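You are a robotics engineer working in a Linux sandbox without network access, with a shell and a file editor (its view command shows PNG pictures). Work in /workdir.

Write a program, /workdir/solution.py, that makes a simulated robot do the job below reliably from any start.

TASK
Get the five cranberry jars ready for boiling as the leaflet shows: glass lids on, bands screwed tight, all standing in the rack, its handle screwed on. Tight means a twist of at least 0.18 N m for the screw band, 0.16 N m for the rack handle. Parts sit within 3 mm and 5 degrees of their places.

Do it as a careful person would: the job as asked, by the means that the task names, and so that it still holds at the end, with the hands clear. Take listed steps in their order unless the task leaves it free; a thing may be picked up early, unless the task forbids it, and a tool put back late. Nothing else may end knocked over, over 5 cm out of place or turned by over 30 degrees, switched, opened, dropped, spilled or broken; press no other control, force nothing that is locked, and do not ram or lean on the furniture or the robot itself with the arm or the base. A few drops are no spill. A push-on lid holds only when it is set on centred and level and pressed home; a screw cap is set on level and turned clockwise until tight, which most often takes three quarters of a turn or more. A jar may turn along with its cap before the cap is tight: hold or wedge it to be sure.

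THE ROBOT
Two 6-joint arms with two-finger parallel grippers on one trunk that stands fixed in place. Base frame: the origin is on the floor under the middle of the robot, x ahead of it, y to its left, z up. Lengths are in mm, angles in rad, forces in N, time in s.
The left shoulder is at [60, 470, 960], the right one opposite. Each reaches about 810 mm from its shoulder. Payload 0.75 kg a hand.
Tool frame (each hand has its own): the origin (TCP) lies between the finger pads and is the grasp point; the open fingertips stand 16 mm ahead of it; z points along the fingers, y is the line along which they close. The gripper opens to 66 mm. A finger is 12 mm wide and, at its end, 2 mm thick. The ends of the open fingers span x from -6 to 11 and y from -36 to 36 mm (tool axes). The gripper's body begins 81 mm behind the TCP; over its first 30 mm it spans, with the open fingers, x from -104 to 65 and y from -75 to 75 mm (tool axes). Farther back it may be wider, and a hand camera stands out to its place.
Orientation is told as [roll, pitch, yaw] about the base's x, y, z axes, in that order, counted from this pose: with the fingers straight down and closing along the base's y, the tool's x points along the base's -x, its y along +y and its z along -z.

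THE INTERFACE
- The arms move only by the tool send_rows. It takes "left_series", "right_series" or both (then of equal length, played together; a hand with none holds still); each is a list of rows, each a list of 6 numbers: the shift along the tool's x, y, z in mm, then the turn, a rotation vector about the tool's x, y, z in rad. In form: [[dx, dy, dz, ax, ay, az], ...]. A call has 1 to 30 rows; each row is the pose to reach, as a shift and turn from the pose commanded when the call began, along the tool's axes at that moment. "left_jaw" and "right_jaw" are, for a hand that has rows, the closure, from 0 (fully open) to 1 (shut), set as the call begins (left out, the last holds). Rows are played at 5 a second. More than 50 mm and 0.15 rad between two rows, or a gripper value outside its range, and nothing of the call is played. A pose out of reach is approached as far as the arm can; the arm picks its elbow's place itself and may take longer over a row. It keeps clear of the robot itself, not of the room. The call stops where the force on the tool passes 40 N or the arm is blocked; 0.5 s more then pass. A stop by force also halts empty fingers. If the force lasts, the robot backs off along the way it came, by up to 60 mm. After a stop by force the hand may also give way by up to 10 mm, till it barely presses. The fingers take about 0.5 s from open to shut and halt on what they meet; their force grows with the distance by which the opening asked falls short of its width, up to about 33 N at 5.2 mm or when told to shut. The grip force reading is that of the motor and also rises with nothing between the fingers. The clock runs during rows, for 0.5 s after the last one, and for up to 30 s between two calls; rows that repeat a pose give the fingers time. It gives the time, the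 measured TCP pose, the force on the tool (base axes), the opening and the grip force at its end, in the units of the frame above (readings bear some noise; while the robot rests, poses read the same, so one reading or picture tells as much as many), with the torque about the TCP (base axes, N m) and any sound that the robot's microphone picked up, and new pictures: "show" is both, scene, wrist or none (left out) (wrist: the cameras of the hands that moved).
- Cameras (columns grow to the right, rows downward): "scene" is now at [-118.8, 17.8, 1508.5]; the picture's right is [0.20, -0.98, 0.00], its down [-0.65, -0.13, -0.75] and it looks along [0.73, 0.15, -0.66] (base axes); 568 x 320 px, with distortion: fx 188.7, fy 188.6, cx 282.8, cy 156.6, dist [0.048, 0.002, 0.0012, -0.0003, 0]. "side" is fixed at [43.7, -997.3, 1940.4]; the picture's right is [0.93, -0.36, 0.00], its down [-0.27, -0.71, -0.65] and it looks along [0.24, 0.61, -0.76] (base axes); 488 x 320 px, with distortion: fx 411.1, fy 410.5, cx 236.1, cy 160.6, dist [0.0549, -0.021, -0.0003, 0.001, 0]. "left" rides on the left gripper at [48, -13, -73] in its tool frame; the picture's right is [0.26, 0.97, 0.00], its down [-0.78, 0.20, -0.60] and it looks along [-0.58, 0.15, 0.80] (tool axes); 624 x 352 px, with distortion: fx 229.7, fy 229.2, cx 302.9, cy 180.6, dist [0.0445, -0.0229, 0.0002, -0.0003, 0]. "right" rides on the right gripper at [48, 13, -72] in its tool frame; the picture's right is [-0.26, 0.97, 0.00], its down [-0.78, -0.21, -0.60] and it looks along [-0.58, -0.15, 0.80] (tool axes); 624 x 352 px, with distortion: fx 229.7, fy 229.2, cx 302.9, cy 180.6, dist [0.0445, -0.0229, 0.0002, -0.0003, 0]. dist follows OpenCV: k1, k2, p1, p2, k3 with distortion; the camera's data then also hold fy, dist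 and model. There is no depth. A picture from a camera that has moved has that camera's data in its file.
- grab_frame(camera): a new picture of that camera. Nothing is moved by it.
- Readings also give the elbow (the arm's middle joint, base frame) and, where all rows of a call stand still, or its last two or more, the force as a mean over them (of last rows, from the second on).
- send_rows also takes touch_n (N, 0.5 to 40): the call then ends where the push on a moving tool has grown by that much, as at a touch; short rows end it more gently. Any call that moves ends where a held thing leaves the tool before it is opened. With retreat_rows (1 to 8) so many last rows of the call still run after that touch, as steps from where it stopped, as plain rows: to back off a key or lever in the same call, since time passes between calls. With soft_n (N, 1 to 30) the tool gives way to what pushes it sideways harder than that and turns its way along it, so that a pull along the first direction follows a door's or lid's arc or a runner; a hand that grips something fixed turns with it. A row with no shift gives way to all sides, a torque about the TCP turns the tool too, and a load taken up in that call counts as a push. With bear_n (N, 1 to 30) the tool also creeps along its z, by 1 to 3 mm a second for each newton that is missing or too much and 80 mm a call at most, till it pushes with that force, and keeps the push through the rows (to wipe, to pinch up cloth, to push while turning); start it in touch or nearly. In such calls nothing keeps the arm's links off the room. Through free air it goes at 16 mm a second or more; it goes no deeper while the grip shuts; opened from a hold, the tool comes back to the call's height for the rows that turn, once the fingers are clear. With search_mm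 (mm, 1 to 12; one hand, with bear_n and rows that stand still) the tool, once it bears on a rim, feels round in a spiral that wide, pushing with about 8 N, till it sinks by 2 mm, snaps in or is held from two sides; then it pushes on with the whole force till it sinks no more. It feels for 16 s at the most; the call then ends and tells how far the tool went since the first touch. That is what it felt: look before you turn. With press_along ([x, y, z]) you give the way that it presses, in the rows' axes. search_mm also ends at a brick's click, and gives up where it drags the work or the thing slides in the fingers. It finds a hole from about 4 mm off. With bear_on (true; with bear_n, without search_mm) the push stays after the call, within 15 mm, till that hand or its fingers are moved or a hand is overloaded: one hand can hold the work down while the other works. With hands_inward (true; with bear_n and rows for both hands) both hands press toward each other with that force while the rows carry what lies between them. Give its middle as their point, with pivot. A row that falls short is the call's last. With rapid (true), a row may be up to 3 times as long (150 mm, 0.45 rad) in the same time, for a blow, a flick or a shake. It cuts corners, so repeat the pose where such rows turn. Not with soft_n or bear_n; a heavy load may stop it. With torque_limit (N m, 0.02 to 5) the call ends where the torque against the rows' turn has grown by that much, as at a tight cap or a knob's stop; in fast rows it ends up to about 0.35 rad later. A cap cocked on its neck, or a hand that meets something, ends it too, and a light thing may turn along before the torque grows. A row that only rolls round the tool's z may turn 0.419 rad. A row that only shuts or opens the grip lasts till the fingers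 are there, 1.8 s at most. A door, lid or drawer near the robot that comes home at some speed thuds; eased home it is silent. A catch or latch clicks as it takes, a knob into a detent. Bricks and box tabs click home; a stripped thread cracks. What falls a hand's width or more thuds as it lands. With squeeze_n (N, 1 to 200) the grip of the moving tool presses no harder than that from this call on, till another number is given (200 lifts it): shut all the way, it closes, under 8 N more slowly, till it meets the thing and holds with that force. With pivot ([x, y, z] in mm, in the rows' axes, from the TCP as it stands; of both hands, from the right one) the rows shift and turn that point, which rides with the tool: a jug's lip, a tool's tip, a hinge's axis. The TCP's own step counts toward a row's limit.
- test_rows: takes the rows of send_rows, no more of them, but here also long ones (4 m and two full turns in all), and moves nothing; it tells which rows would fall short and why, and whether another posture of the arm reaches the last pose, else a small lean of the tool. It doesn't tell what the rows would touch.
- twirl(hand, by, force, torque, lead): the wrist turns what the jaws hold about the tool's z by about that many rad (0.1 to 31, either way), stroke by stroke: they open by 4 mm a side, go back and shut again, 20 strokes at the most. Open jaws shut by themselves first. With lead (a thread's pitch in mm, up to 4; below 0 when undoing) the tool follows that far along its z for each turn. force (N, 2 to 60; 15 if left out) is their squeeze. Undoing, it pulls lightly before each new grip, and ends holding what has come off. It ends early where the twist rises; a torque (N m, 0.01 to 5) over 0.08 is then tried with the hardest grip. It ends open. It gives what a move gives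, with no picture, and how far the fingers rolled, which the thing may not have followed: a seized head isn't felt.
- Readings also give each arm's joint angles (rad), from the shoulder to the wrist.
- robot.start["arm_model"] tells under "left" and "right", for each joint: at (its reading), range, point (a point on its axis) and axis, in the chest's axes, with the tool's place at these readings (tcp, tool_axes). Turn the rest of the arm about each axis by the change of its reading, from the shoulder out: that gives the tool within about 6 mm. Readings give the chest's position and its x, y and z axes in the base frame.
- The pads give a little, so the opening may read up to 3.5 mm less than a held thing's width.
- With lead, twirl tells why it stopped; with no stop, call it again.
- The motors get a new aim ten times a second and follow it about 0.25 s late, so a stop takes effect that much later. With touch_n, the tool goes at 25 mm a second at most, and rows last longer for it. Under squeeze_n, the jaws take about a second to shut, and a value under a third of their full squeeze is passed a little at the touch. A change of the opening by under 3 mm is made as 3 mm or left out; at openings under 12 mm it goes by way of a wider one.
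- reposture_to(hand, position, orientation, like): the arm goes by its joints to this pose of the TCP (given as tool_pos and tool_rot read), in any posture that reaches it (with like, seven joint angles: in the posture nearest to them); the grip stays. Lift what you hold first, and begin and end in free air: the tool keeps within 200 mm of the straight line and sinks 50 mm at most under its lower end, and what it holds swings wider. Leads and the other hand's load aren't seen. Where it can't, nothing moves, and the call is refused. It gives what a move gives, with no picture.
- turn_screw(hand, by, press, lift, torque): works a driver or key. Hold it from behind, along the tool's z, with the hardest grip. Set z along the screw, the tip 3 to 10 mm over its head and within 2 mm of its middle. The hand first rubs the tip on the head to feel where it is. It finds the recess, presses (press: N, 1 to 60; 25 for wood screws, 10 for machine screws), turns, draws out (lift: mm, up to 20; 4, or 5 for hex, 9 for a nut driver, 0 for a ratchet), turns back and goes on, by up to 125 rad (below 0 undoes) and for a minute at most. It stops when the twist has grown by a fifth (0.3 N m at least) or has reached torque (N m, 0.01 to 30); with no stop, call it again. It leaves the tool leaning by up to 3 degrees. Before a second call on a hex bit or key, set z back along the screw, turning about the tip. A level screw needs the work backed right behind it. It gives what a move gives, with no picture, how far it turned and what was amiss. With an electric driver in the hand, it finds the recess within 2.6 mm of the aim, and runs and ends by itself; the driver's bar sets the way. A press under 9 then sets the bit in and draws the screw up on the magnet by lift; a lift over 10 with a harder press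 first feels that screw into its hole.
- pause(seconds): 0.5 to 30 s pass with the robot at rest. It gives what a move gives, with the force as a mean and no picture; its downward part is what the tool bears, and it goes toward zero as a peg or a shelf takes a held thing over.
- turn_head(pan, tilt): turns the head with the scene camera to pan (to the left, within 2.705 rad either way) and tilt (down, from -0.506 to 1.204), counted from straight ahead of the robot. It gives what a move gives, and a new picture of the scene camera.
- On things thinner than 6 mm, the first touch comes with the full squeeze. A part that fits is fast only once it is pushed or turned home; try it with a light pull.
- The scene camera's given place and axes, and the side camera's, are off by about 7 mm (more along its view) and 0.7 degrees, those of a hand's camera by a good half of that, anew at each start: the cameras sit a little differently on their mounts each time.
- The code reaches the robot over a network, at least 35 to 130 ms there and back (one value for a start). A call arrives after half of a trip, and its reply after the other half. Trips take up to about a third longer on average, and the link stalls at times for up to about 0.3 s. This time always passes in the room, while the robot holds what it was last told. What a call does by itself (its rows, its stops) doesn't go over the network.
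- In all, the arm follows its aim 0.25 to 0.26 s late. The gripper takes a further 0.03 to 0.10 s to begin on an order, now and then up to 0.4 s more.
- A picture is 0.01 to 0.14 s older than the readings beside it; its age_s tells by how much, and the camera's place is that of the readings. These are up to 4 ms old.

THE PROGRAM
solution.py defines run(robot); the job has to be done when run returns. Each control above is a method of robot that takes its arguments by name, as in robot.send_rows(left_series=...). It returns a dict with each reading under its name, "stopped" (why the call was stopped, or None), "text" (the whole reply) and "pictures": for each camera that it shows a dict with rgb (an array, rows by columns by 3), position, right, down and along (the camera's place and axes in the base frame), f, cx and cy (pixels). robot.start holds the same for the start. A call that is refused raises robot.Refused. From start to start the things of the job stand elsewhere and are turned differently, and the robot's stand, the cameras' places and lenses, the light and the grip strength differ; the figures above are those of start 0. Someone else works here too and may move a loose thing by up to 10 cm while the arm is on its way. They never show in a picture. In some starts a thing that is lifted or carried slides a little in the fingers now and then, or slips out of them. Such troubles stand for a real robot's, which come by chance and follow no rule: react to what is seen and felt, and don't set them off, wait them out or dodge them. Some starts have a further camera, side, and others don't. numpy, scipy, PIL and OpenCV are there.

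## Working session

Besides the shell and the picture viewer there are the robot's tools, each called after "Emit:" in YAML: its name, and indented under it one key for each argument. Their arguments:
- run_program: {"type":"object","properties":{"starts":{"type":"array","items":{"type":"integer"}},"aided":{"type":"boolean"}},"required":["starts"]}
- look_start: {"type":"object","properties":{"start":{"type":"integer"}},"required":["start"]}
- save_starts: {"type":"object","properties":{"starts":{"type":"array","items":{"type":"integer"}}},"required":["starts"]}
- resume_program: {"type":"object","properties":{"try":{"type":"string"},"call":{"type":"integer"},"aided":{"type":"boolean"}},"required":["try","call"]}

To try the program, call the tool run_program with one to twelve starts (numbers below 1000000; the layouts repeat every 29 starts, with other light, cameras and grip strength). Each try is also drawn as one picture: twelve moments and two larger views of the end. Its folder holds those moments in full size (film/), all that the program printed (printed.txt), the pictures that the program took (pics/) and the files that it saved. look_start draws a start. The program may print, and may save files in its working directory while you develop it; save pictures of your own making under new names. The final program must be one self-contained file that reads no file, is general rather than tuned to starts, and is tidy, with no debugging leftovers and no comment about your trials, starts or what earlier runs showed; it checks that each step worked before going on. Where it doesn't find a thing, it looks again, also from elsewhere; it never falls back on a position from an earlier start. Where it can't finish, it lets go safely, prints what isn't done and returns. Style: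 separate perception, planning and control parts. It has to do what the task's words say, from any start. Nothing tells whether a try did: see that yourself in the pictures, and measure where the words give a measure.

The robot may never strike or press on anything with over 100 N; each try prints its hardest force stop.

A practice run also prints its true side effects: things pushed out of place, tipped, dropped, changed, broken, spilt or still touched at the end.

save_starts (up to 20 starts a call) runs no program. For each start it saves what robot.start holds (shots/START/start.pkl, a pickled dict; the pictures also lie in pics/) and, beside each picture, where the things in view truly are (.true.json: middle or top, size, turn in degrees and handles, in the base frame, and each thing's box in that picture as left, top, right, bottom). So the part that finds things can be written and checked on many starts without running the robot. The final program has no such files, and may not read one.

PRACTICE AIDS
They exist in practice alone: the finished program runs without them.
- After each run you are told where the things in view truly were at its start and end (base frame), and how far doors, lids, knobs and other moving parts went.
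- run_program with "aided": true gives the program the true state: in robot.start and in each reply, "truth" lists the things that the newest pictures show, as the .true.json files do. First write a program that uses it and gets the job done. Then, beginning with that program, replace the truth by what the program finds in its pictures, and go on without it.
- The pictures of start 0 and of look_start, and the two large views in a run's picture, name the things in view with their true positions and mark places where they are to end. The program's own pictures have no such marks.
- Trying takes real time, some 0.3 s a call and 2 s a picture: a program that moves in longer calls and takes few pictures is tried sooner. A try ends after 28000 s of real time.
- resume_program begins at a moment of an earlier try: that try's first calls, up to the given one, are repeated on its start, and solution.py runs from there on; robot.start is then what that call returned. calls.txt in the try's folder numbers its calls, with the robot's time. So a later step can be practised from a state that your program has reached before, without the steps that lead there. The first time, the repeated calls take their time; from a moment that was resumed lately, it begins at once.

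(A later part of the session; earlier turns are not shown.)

```bash
cd /workdir && cat src/h_job.py
```

```text
# ======================================================================================
# Control: the job
# ======================================================================================

# How far a part sinks once it is in line with its seat, the height over its seat at which it still
# counts as sunk in, and the step of the search for that line.
Fit = namedtuple("Fit", "depth margin spacing")
FITS = {JAR: Fit(17.0, 6.0, 2.5), LID: Fit(4.8, 2.2, 2.0), BAND: Fit(10.0, 4.0, 1.8), HANDLE: Fit(8.5, 4.0, 2.0)}
SEATED = spread([2.5, 2.5, 2.5], 0.04)  # how far a part that was let go may be from its seat
STUD_TOP = 22.0
STEEPEST_HOLD = 0.25  # a part that had to be taken with more lean is set down and taken anew


class Job:
    """The leaflet's steps. Each is checked, and begun anew if it did not work."""

    def __init__(self, robot):
        state = dict(robot.start)
        self.arms = {side: Arm(robot, state, side) for side in SIDES}
        self.world = World()
        self.rod_grips = cycle(ROD_GRIPS)
        self.handle_tight = False

    def work(self):
        self.attempt(self.survey)
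        self.attempt(self.draw_rack)
        while min(self.world.rack.stages) < BANDED:
            self.attempt(self.bring_part, min(self.world.rack.stages) + 1)
        for well in sorted(range(5), key=lambda well: -self.world.rack.part(well).foot[1]):
            if self.world.rack.stages[well] < TIGHT:
                self.attempt(self.tighten_band, well)
        self.attempt(self.tighten_handle, self.attempt(self.set_handle))

    def attempt(self, step, *arguments):
        reason = None
        for _ in range(10):
            try:
                if reason is not None:
                    self.free_hands()
                return step(*arguments)
            except Setback as setback:
                reason = setback
                print("Once more, as", reason)
        raise Impasse(reason)

    def unfinished(self):
        stages = self.world.rack.stages if self.world.rack else (EMPTY,) * 5
        tasks = {FILLED: "jars to stand in the rack", COVERED: "lids to put on", BANDED: "bands to put on",
                 TIGHT: "bands to screw tight"}
        counts = {task: sum(reached < stage for reached in stages) for stage, task in tasks.items()}
        counts["handle to screw on"] = int(not self.handle_tight)
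        return [f"{count} {task}" for task, count in counts.items() if count]

    # Moving about

    def way(self, arm, position, axes):
        points = hand_points(OPEN if arm.held is None else arm.width)
        if arm.held is not None:
            points = np.vstack([points, held_points(arm.held)])
        step = 34.0 if arm.held is None else 28.0
        return plan_way(arm.side, arm.joints, position, axes, points, self.world.obstacles(), step)

    def park(self, arm):
        position, axes = parking(arm.side)
        if np.linalg.norm(arm.pose[0] - position) > 40:
            arm.follow(self.way(arm, position, axes))

    def take_arm(self, side):
        """That arm, once the other one is out of its way."""
        self.park(self.arms[OTHER[side]])
        return self.arms[side]

    def look(self, arm, position, axes):
        return arm.view_after(self.way(arm, position, axes), opening=OPEN if arm.held is None else None)

    def views_around(self):
        """Pictures of the whole table, one after the other, and then once more with the wrists turned."""
        for yaw in (0.0, 0.8):
            for side in SIDES:
                near = [view_of(side, np.array([250.0, y * OUTWARD[side], 0.0]), 230.0) for y in (330, 100)]
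                for position, axes in lookouts(side) + near:
                    yield self.look(self.take_arm(side), position, axes @ turn(yaw * OUTWARD[side] * UP))

    # Taking and letting go

    def take(self, arm, position, axes, grip, opening=OPEN):
        """Lower the open fingers round a thing and close them."""
        tips, start = position + axes @ FINGERTIP, arm.pose
        arm.move(position + 5 * UP, axes, step=10.0, opening=opening)
        left = arm.point(FINGERTIP)[2] - tips[2]
        for _ in range(2):
            if 1.5 < left < 11 or (left < 11 and gap(arm.point(FINGERTIP), tips) > 2.5):
                left = arm.lower(FINGERTIP, tips)
        if left < grip.slack:
            arm.grip(0.0)
            if arm.holds(grip):
                return
            arm.grip(opening)
        arm.move(*start)
        raise Setback("the fingers did not get round the thing")

    def pick_up(self, arm, thing, position, axes, grip, opening=OPEN):
        self.take(arm, position, axes, grip, opening)
        held = thing.in_frame(*arm.pose)
        held.foot[1], held.axis = 0.0, unit(held.axis * [1, 0, 1])
        arm.held, arm.held_width = held, arm.width

    def let_go(self, arm, opening=OPEN):
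        """Open the fingers, draw them back and look at what they held."""
        position, axes = arm.pose
        arm.grip(opening)
        return arm.view_after(joint_line(arm.side, arm.joints, position - STAND_OFF * axes[:, 2], axes, 12.0))

    def set_aside(self, arm):
        """Stand what the hand holds on a free spot of the table. Gives it as it then stands."""
        held, obstacles = arm.held, self.world.obstacles()
        spot = free_spot(arm.side, obstacles)
        axes = plan_setting(arm.side, held, spot, obstacles)[1] if held.axis[2] < -0.5 else fingers_down(azimuth(arm.side, spot))
        points = held_points(held)
        lowest = points[(points @ axes.T)[:, 2].argmin()]
        position = spot - axes @ held.at(held.shape.height / 2) * FLAT - (axes @ lowest)[2] * UP
        arm.follow(self.way(arm, position + 30 * UP, axes))
        arm.move(position + 8 * UP, axes, step=7.0)
        arm.lower(lowest, position + axes @ lowest - 2.5 * UP)
        thing = held.from_frame(*arm.pose)
        self.let_go(arm)
        if thing.shape is HANDLE:
            self.world.handle = thing
        else:
            self.world.loose.append(thing)
        return thing

    def free_hands(self):
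        """After a setback: set down what is held, bar the upright handle, and look at the table under the hands."""
        for arm in self.arms.values():
            if arm.held is None and arm.width < OPEN - 10 and self.world.rack is not None:
                arm.grip(OPEN)
                self.world.notice(self.look(arm, *view_of(arm.side, arm.pose[0])))
            elif arm.held is not None and not (arm.held.shape is HANDLE and arm.held.axis[2] < -0.5):
                self.set_aside(arm)

    # The rack

    def survey(self):
        views = []
        for side in reversed(SIDES):
            arm, replies = self.take_arm(side), []
            for pose in lookouts(side):
                self.look(arm, *pose)
                replies.append(dict(arm.state))
            calibrate_mount(arm.calibration, [View(arm.calibration, reply) for reply in replies])
            views += [View(arm.calibration, reply) for reply in replies]
        self.world = World()
        self.world.survey(views)
        if self.world.rack is None:
            raise Setback("the rack was not seen")

    def look_for_rack(self, arm):
        """Look for the rack from above, and if need be from around. Gives the view that shows it."""
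        for offset in (0 * X, 80 * X, 80 * Y, -80 * Y):
            view = self.look(arm, *view_of(arm.side, self.world.rack.foot + offset, 230.0))
            if self.world.follow_rack(view):
                return view
        raise Setback("the rack is not where it was")

    def draw_rack(self):
        """Draw the rack by the collar of its stud out from between the trays, and turn one well away from the robot."""
        world = self.world
        arm = self.take_arm(nearer_side(world.rack.foot))
        for _ in range(3):
            expected = world.rack.foot
            position, axes = plan_rack_grasp(arm.side, expected)
            if not world.follow_rack(self.look(arm, position - 70 * axes[:, 2], axes)):
                self.look_for_rack(arm)
            elif gap(world.rack.foot, expected) < 10:
                break
        else:
            raise Setback("the rack does not keep its place")
        self.take(arm, *plan_rack_grasp(arm.side, world.rack.foot), GRIPS[RACK], opening=46.0)
        twist = -wrap(world.rack.yaw, 0.4 * np.pi)
        axes = fingers_down(azimuth(arm.side, world.rack.foot) + twist)
        for leg in range(3):
            reached = arm.point(FINGERTIP)
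            centre = (reached + (RACK_PLACE - reached) * X, RACK_PLACE, 2 * RACK_PLACE - reached)[leg]  # the drag holds the arm back
            if arm.holds(GRIPS[RACK]):
                tips = centre * FLAT + (TABLE + GRIPS[RACK].height - 1) * UP
                arm.move(tips - axes @ FINGERTIP, axes, step=14.0, swing=0.04, touching=True)
        world.rack = replace(world.rack, foot=arm.point(FINGERTIP) * FLAT + TABLE * UP, yaw=world.rack.yaw + twist)
        arm.relax()
        self.let_go(arm, 46.0)
        self.look_for_rack(arm)
        if gap(world.rack.foot, RACK_PLACE) > 18:
            raise Setback("the rack did not follow the hand")

    # Jars, lids and bands

    def next_part(self, shape):
        """The loose part of that shape that is nearest to the rack."""
        def known():
            return [thing for thing in self.world.loose if thing.shape is shape]

        views = self.views_around()
        while not known():
            view = next(views, None)
            if view is None:
                raise Impasse(f"no loose {shape.name} was found")
            self.world.notice(view)
        return min(known(), key=lambda thing: gap(thing.foot, self.world.rack.foot))

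    def bring_part(self, stage):
        world = self.world
        thing = self.next_part(STAGES[stage][0])
        arm = self.take_arm(nearer_side(thing.foot))
        well = choose_well(world.rack, stage, thing, arm.side)
        self.fetch(arm, thing, world.rack.part(well, stage).foot)
        if abs(arm.held.axis[0]) > STEEPEST_HOLD:
            self.fetch(arm, self.set_aside(arm), world.rack.part(well, stage).foot)
        try:
            seat = self.insert(arm, lambda: self.aim_at_well(arm, well, stage))
            if not sits_right(world.measure_part(self.let_go(arm), well, stage, SEATED), seat):
                raise Setback(f"the {thing.shape.name} is not seen to sit right")
        except Setback:
            if not world.on_rack(arm.pose[0]) or not self.well_has_reached(arm, well, stage):
                raise
        world.advance(well, stage)

    def well_has_reached(self, arm, well, stage):
        """Whether two more views show the part of a stage in its place. If it sits askew, it counts as loose."""
        self.free_hands()
        parts = list(self.parts_seen(arm, well, stage))
        seat = self.world.rack_for(arm.side).part(well, stage).foot
        if len(parts) == 2 and any(sits_right(part, seat) for part in parts):
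            return True
        self.world.loose += parts[1:]
        return False

    def parts_seen(self, arm, well, stage):
        """The part of a stage as the views from two sides of its well show it, if they do."""
        for yaw in (0.7, -0.7):
            view = self.look(arm, *view_of(arm.side, self.world.rack.part(well).foot, 150.0, yaw))
            self.world.follow_rack(view)
            part = self.world.measure_part(view, well, stage, SEATED)
            if part is not None:
                yield part

    def fetch(self, arm, thing, seat):
        """Look at a loose part from close by, and take it if it is still there."""
        world, grasp = self.world, None
        for _ in range(4):
            before, grasp = grasp, plan_grasp(arm.side, thing, seat, world.obstacles(but=thing))
            if grasp is None:
                raise Impasse(f"a {thing.shape.name} is out of reach")
            position, axes = grasp
            if before is not None and gap(position, before[0]) < 10 and np.abs(axes - before[1]).max() < 0.25:
                break
            view = self.look(arm, position - STAND_OFF * axes[:, 2], axes)
            seen = world.measure(view, thing)
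            if seen is None:
                world.loose.remove(thing)
                world.notice(view)
                world.notice(self.look(arm, *view_of(arm.side, thing.foot)))
                raise Setback(f"the {thing.shape.name} is not where it was")
            thing.foot = seen.foot
            world.notice(view)
        self.pick_up(arm, thing, *grasp, GRIPS[thing.shape])
        world.loose.remove(thing)

    def aim_at_well(self, arm, well, stage):
        """Look at the held part and at what it is to sit on. Gives its seat, if need be from the rack's place alone."""
        world, rack_is_checked = self.world, False
        viewpoint = np.array([0.0, 0.0, 45.0] if stage == FILLED else [6.0, -58.0 * OUTWARD[arm.side], 50.0])
        for _ in range(4):
            expected = world.rack_for(arm.side).part(well, stage).foot
            setting = plan_setting(arm.side, arm.held, expected, world.obstacles(but=well))
            if setting is None:
                raise Setback("the well is out of reach with this grasp")
            position, axes = setting
            view = self.look(arm, position - axes @ viewpoint, axes)
            arm.held = view.held = measure_held([view], arm.held)
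            seat = world.measure_seat(view, well, stage)
            if seat is not None and gap(seat, expected) < 10:
                return seat
            if seat is None and rack_is_checked:
                return expected
            self.look_for_rack(arm)
            rack_is_checked = True
        raise Setback("the seat is not seen")

    def insert(self, arm, aim):
        """Lower the held part onto the seat that `aim` finds, trying round it until the part sinks in.

        After each ring of places it goes back to where it got lowest, and that level may then count as its seat.
        """
        (depth, margin, spacing), lowest, best = FITS[arm.held.shape], np.inf, None
        for count, place in enumerate(probing_pattern(spacing)):
            offset = best if place is None else place
            if count % 3 == 0:
                seat = aim()
                foot, axes = arm.held.foot, upright(arm.held, arm.pose[1])
                above = [seat + (depth + height) * UP - axes @ foot for height in (16, 7)]
                path = joint_line(arm.side, arm.joints, above[0], axes, 14.0)
                arm.follow(path + joint_line(arm.side, path[-1], above[1], axes, 5.0))
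            arm.lower(foot, seat + offset + (depth - 7.5) * UP)
            for _ in range(2):
                if 1.5 < arm.point(foot)[2] - seat[2] < max(depth - 3, margin):
                    arm.lower(foot, seat + offset - 2.5 * UP)
            rest = arm.point(foot)[2] - seat[2]
            if rest < margin or (place is None and rest < min(lowest + 1.5, margin + 3)):
                return seat
            if rest < lowest:
                lowest, best = rest, offset
            arm.hoist(foot, seat[2] + depth + 8)
        raise Setback(f"the {arm.held.shape.name} does not sink in")

    # Screwing

    def regrip(self, arm, centre, grip):
        """Open the fingers, turn the wrist back and take hold again at the centre."""
        arm.grip(min(OPEN, grip.width + 24))
        if arm.roll_left() < 3.0:
            arm.wind_back()
        if arm.point(ON_AXIS)[2] < centre[2] - 3:
            arm.hoist(ON_AXIS, centre[2] + 6)
        for _ in range(2):
            if arm.point(ON_AXIS)[2] > centre[2] + 2:
                arm.lower(ON_AXIS, centre)
        arm.trim(ON_AXIS, centre)
        arm.grip(0.0)
        if not arm.holds(grip):
            raise Setback("the fingers lost what they were turning")

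    def screw_tight(self, arm, centre, grip, force, strokes):
        """Turn what the fingers hold until it is tight. The pressing keeps what is under it from turning along."""
        stiff = False
        for _ in range(strokes):
            if arm.roll_left() < 1.2 or arm.has_slid(centre, 5.0):
                self.regrip(arm, centre, grip)
            if stiff and arm.wrench(1.3 * force):
                return
            stiff = not stiff and arm.stroke(force)
        self.let_go(arm)
        raise Setback("the thread does not come tight")

    def tighten_band(self, well):
        world = self.world
        arm, seen_aslant = self.take_arm(nearer_side(world.rack.part(well).foot)), None
        for _ in range(4):
            expected = world.rack.part(well).foot
            axes = wound_back(arm.side, expected)
            view = self.look(arm, expected + (GRIPS[BAND].height + STAND_OFF) * UP - axes @ FINGERTIP, axes)
            before = world.measure_part(view, well, BANDED, spread([2.5, 2.5, 2.5], 0.02)) or seen_aslant
            if before is not None and gap(before.foot, expected) < 10:
                break
            self.look_for_rack(arm)
            seen_aslant = next(self.parts_seen(arm, well, BANDED), None)
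        else:
            raise Setback("the band is not seen on its jar")
        centre = before.foot * FLAT + (world.floor(arm.side) + STAGES[TIGHT][1] + DEEP_GRIP.height) * UP
        self.take(arm, centre - axes @ ON_AXIS, axes, DEEP_GRIP)
        self.screw_tight(arm, centre, DEEP_GRIP, 15.0, 10)
        after = world.measure_part(self.let_go(arm), well, TIGHT, SEATED) or next(self.parts_seen(arm, well, TIGHT), None)
        if after is None or after.foot[2] > max(before.foot[2] - 3, world.floor(arm.side) + STAGES[TIGHT][1] + 2.3):
            raise Setback("the band is not seen to have gone down its thread")
        world.advance(well, TIGHT)

    # The handle

    def locate_handle(self):
        """The handle with two views of it from above. If it is not where it was, the hands look round for it."""
        world, search = self.world, self.views_around()
        while True:
            if world.handle is not None:
                middle, height = world.handle.at(ROD_MIDDLE), world.handle.at(KNOB)[2] - TABLE + 130
                arm = self.take_arm(nearer_side(middle))
                views = [self.look(arm, *view_of(arm.side, middle, height, yaw)) for yaw in (-0.7, 0.7)]
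                if world.seek_handle(views):
                    return world.handle, views
            view = next(search, None)
            if view is None:
                raise Impasse("the handle was not found")
            world.seek_handle([view])

    def fetch_handle(self):
        """Take the handle by its knob: directly if it stands, else by way of the other hand. Gives the arm."""
        handle, views = self.locate_handle()
        arm = self.take_arm(nearer_side(handle.at(ROD_MIDDLE)))
        if handle.axis[2] > 0.7:
            self.take_handle(arm, handle, plan_standing_grasp, GRIPS[HANDLE], OPEN)
            arm.shift(30 * UP, step=10.0)
            return arm
        self.take_handle(arm, handle, plan_rod_grasp, next(self.rod_grips), 32.0)
        dangling = plan_dangling(arm.held, *arm.pose)
        arm.shift(60 * UP, step=15.0)
        if socket_meets_cloth(views, handle):
            self.free_socket(arm, dangling)
        return self.hand_over(arm, self.arms[OTHER[arm.side]])

    def take_handle(self, arm, handle, plan, grip, opening):
        """Look at the handle from close by, and take it if it is still there."""
        position, axes = plan(arm.side, handle, grip)
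        view = self.look(arm, position - STAND_OFF * axes[:, 2], axes)
        handle = fit_handle([view], handle, spread([3.0, 3.0, 1.0], 0.012, 0.04))
        if handle is None:
            raise Setback("the handle is not where it was")
        self.pick_up(arm, handle, *plan(arm.side, handle, grip), grip, opening)
        self.world.handle = None

    def free_socket(self, arm, pose):
        """Shake off the cloth, in which the socket may stick, over the place where both lay. The other hand watches."""
        arm.follow(self.way(arm, *pose))
        watcher, socket = self.arms[OTHER[arm.side]], arm.point(arm.held.foot)
        for _ in range(60):
            if not cloth_hangs_from(self.look(watcher, *plan_watching(watcher.side, socket)), socket):
                return self.park(watcher)
            arm.flick(95 * arm.pose[1] @ arm.held.axis)
            arm.move(*pose)
        raise Impasse("the cloth does not come off the handle")

    def hand_over(self, giver, taker):
        giver.follow(self.way(giver, *plan_handover(giver.side, giver.held)))
        handle = giver.held.from_frame(*giver.pose)
        position, axes = plan_knob_grasp(taker.side, handle)
        taker.follow(self.way(taker, position - 120 * axes[:, 2], axes), opening=OPEN)
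        view = taker.view_after(joint_line(taker.side, taker.joints, position - 45 * axes[:, 2], axes, 16.0))
        pinch = handle.at((giver.point(FINGERTIP) - handle.foot) @ handle.axis)
        handle = measure_offered(view, handle, pinch, giver.pose[1][:, 1])
        position, axes = plan_knob_grasp(taker.side, handle)
        taker.move(position, axes, step=8.0)
        taker.grip(0.0)
        if not taker.holds(GRIPS[HANDLE]):
            taker.grip(OPEN)
            taker.shift(-100 * axes[:, 2])
            self.park(taker)
            raise Setback("the knob was missed")
        held = handle.in_frame(*taker.pose)
        held.foot[1], held.axis = 0.0, unit(held.axis * [1, 0, 1])
        giver.grip(40.0)
        taker.held, taker.held_width = held, taker.width
        giver.shift(-70 * giver.pose[1][:, 2], step=15.0)
        self.park(giver)
        return taker

    def aim_at_stud(self, arm):
        """Look at the held handle over the bare table and over the rack. Gives the seat of its socket."""
        world = self.world
        for _ in range(3):
            expected, views = world.rack.foot, []
            for offset in (150 * OUTWARD[arm.side] * Y - 20 * X, 0 * X):
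                spot = expected * FLAT + offset + (TABLE + 100) * UP
                axes = upright(arm.held, wound_back(arm.side, spot))
                views.append(self.look(arm, spot - axes @ arm.held.foot, axes))
            arm.held = measure_held(views, arm.held)
            if not world.follow_rack(views[-1]):
                self.look_for_rack(arm)
            elif gap(world.rack.foot, expected) < 10:
                return world.rack_for(arm.side).at(STUD_TOP - FITS[HANDLE].depth)
        raise Setback("the stud is not seen")

    def set_handle(self):
        """Set the handle on the stud. It is let go only once a light pull shows that its thread has caught."""
        arm = next((arm for arm in self.arms.values() if arm.held is not None), None) or self.fetch_handle()
        seat = self.insert(arm, lambda: self.aim_at_stud(arm))
        arm.stroke(7.0)
        height = arm.point(ON_AXIS)[2]
        arm.hoist(ON_AXIS, height + 13, touching=True)
        if arm.point(ON_AXIS)[2] > height + 3.5:
            raise Setback("the handle's thread has not caught")
        arm.relax()
        self.world.handle = Thing(HANDLE, seat)
        self.let_go(arm)
        return arm

    def tighten_handle(self, arm):
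        world = self.world
        for _ in range(4):
            world.handle.foot = world.rack.foot * FLAT + world.handle.foot[2] * UP
            centre, axes = world.handle.at(GRIPS[HANDLE].height), wound_back(arm.side, world.rack.foot)
            if not world.follow_rack(self.look(arm, centre + STAND_OFF * UP - axes @ ON_AXIS, axes)):
                self.look_for_rack(arm)
            if gap(world.rack.foot, centre) < 4:
                break
        self.take(arm, centre - axes @ ON_AXIS, axes, GRIPS[HANDLE])
        self.screw_tight(arm, centre, GRIPS[HANDLE], 7.0, 12)
        self.let_go(arm)
        self.handle_tight = True

    def leave(self):
        """Set down what is still held, and take the hands clear."""
        for arm in sorted(self.arms.values(), key=lambda arm: abs(arm.pose[0][1])):
            try:
                if arm.held is not None:
                    self.set_aside(arm)
                arm.grip(OPEN)
                self.park(arm)
            except Setback as reason:
                print(f"The {arm.side} hand could not be taken clear: {reason}")


def run(robot):
    job = Job(robot)
    try:
        job.work()
    except Impasse as reason:
        print("Stopping, as", reason)
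    job.leave()
    left = job.unfinished()
    print("Not done: " + ", ".join(left) if left else "Done: five closed jars stand in the rack, and its handle is on.")
```

```bash
cd /workdir && cat src/g_arm.py
```

```text
# ======================================================================================
# Control: one arm
# ======================================================================================

STIFFNESS = np.array([43.0, 265.0, 227.0, 10.0, 37.0, 10.0])  # of the joints, N m per rad
ROLL = np.eye(6)[5]
STIFF = 0.15  # N m beyond the wrist's friction at which a thread counts as run down
TIGHTENING = 0.33  # N m to be read, of which some 0.06 is the wrist's friction; the job asks for 0.18 at most


class Setback(Exception):
    """A step did not work, but may when it is begun anew."""


class Impasse(Exception):
    """The job cannot be finished."""


def sag(joints):
    """How far each joint rests from its command under the arm's weight."""
    return np.array([0.0, 0.0105 + 0.024 * np.sin(joints[1]), 0.008, 0.0, 0.001, 0.0])


def friction(joints):
    """How far friction holds each joint back behind a moving command."""
    return np.array([0.0025, 0.58 * sag(joints)[1], 0.007, 0.0012, 0.001, 0.0045])


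def rows_of(side, commands, pace):
    """Joint commands as rows of the tool, counted from the first. A step too long for one row is divided."""
    position, axes = forward(side, commands[0])

    def row(command):
        there, turned = forward(side, command)
        return np.r_[(there - position) @ axes, turn_of(axes.T @ turned)].round(6)

    rows = []
    for before, command in zip(commands, commands[1:]):
        shift, swing = np.linalg.norm((row(command) - row(before)).reshape(2, 3), axis=1)
        length = max(shift / 46, 0 if np.allclose(command[:5], before[:5]) else swing / 0.14)
        rows += [row(step).tolist() for step in np.linspace(before, command, int(length / pace) + 2)[1:]]
    return rows


class Arm:
    """Moves one arm by its true joint angles, making up for their errors, sag and friction."""

    def __init__(self, robot, state, side):
        self.robot, self.state, self.side = robot, state, side
        self.calibration = Calibration(side, robot.start)
        self.clockwise = -OUTWARD[side]  # the sign of the last joint's clockwise roll
        self.lag = sag(self.readings)  # readings less commands
        self.held, self.held_width = None, 0.0  # what the hand carries, in the tool frame

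    @property
    def readings(self):
        return read_joints(self.state, self.side)

    @property
    def joints(self):
        return self.readings + self.calibration.offsets

    @property
    def pose(self):
        return forward(self.side, self.joints)

    @property
    def width(self):
        return self.state[self.side + "_grip_width"]

    @property
    def push(self):
        return self.state[self.side + "_wrist_force"][2]

    @property
    def twist(self):
        return self.state[self.side + "_wrist_torque"][2]

    def point(self, local):
        position, axes = self.pose
        return position + axes @ local

    def holds(self, grip):
        return abs(self.width - grip.width) < 3.5

    def send(self, commands, opening=None, **options):
        """Play joint commands as rows of the tool. Tells why the call was stopped, if it was."""
        options[self.side + "_series"] = rows_of(self.side, [self.readings - self.lag, *commands], 3 if "rapid" in options else 1)
        if opening is not None:
            options[self.side + "_jaw"] = 1 - opening / OPEN
        try:
            self.state.update(self.robot.send_rows(**options))
        except self.robot.Refused as reason:
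            raise Setback(f"a move was refused ({reason})") from None
        stopped = self.state["stopped"]
        self.lag = 0.3 * sag(self.readings) if stopped else self.readings - commands[-1]
        if self.held is not None and self.width < 0.6 * self.held_width:
            name, self.held = self.held.shape.name, None
            raise Setback(f"the {name} slipped out of the fingers")
        return stopped

    def follow(self, path, touching=False, **options):
        """Take the joints through a path, with commands that lead each joint by its friction.

        Unless the hand may end up `touching` something, the lag is learnt anew from where it ends.
        """
        while len(path) > 24:
            stopped, path = self.follow(path[:20], touching, opening=options.get("opening")), path[20:]
            if stopped:
                return stopped
        start = aim = self.readings
        slack, way, commands = self.slack(), np.zeros(6), []
        for goal in np.array(path) - self.calibration.offsets:
            moving = np.abs(goal - aim) > 0.0012
            way, aim = np.where(moving, np.sign(goal - aim), way), np.where(moving, goal, aim)
            slack = slack + moving * 0.8 * (-way * friction(goal) - slack)
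            commands.append(aim - sag(goal) - slack)
        stopped = self.send(commands, **options)
        if not stopped and not touching:
            end = self.readings
            slack = np.where((np.abs(end - start) > 0.002) & (way != 0), -way * friction(end), self.slack())
            self.lag += 0.65 * (sag(end) + slack - self.lag)
        return stopped

    def slack(self):
        """The part of each joint's lag that friction holds."""
        limit = friction(self.readings)
        return np.clip(self.lag - sag(self.readings), -limit, limit)

    def move(self, position, axes, step=12.0, swing=0.1, **options):
        return self.follow(joint_line(self.side, self.joints, position, axes, step, swing), **options)

    def shift(self, way, step=12.0):
        position, axes = self.pose
        return self.move(position + way, axes, step)

    def view_after(self, path, **options):
        """Follow a path, and take a picture with the hand's camera at its end."""
        if self.follow(path + path[-1:], show="wrist", **options):
            raise Setback("the arm was stopped on its way")
        return View(self.calibration, self.state, self.held)

    def steer(self, local, target, free):
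        """Joint angles that put a point of the hand on a target by moving only the `free` joints."""
        joints = self.joints
        for _ in range(3):
            position, axes = forward(self.side, joints)
            point = position + axes @ local
            joints[free] += np.linalg.solve(jacobian(self.side, joints, point)[:len(free), free], (target - point)[:len(free)])
        return joints

    def trim(self, local, target):
        """Bring a point of the hand over a target with the wrist alone, which has little friction."""
        if gap(self.point(local), target) > 1.5:
            self.follow([self.steer(local, target, [3, 4])] * 2)

    def lower(self, local, target):
        """Bring a point of the hand over a target and down to it, with no heavy joint but the shoulder's lift.

        Gives the height that is left.
        """
        height = self.point(local)[2] - target[2]
        path = [self.steer(local, target, [3, 4])] * 2
        path += [self.steer(local, target + left * UP, [1, 3, 4]) for left in np.arange(0, height, 4.0)[::-1]]
        self.follow(path + path[-1:], touching=True)
        return self.point(local)[2] - target[2]

    def hoist(self, local, height, touching=False):
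        """Raise a point of the hand to a height, with no heavy joint but the shoulder's lift."""
        start = self.point(local)
        heights = np.linspace(start[2], height, 4)[1:]
        self.follow([self.steer(local, start * FLAT + z * UP, [1, 3, 4]) for z in heights], touching)

    def nudge(self, change, rows, **options):
        """Change the joints' commands by that much, wherever the joints then get to."""
        return self.send(self.readings - self.lag + np.linspace(0 * change, change, rows + 1)[1:], **options)

    def flick(self, way):
        """Jerk the hand along a way and ease it back, three times."""
        position, axes = self.pose
        change = joint_line(self.side, self.joints, position + way, axes, 50.0)[-1] - self.joints
        self.send(self.readings - self.lag + np.outer((1, 1, 0.6, 0.2, 0, 0) * 3, change), rapid=True)

    def grip(self, opening):
        if opening > 0:
            self.held = None
        self.nudge(np.zeros(6), 2 if opening > 0 else 3, opening=opening)

    def press(self, force):
        """Push down until about that force is read, or the hand gives way. The joints' play swallows part of a first push."""
        lowest = self.pose[0][2] - 4
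        for _ in range(2):
            if abs(force - self.push) > 3.5 and self.pose[0][2] > lowest:
                torques = jacobian(self.side, self.joints, self.pose[0]).T @ ((self.push - force) * UP) / 1000
                self.nudge(torques / STIFFNESS, 2)

    def relax(self):
        """Take the load off the joints, so that the hand stays where it is when it lets go."""
        self.nudge((self.lag - sag(self.readings)) * (1 - ROLL), 2)

    def roll(self, angle, step, **options):
        """Roll the hand clockwise about its axis. Tells whether the torque stopped it."""
        stopped = self.nudge(self.clockwise * angle * ROLL, int(abs(angle) / step) + 1, **options)
        return bool(stopped) and "torque" in stopped

    def roll_left(self):
        return ROLL_LIMIT - self.clockwise * self.readings[5]

    def wind_back(self):
        for share in (0.5, 1.0):
            self.roll(share * (self.roll_left() - 2 * ROLL_LIMIT + 0.05), 0.4)

    def has_slid(self, start, depth):
        """Whether the fingers have sunk by that depth below a point, or have left the upright through it."""
        point = self.point(ON_AXIS)
        return point[2] < start[2] - depth or gap(point, start) > 5.5

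    def stroke(self, force):
        """Press and turn clockwise as far as the wrist goes, or till the fingers slide. Tells whether it got stiff."""
        start, stiff = self.point(ON_AXIS), False
        while self.roll_left() > 0.7 and not stiff and not self.has_slid(start, 7.0):
            self.press(force)
            stiff = self.roll(min(self.roll_left() - 0.5, 2.75), 0.26, torque_limit=STIFF) or self.twist > STIFF + 0.04
        self.relax()
        return stiff

    def wrench(self, force):
        """Press and twist bit by bit, as a stop in full turn swings back. Tells whether the full torque was met."""
        start = self.point(ON_AXIS)
        self.press(force)
        if not self.has_slid(start, 6.0) and self.roll(0.7, 0.05, torque_limit=STIFF):
            self.press(force)
        for _ in range(8):
            if self.twist < TIGHTENING and not self.has_slid(start, 6.0):
                self.roll((TIGHTENING + 0.12 - self.twist) / STIFFNESS[5], 0.02)
        tight = self.twist >= TIGHTENING
        self.relax()
        return tight
```

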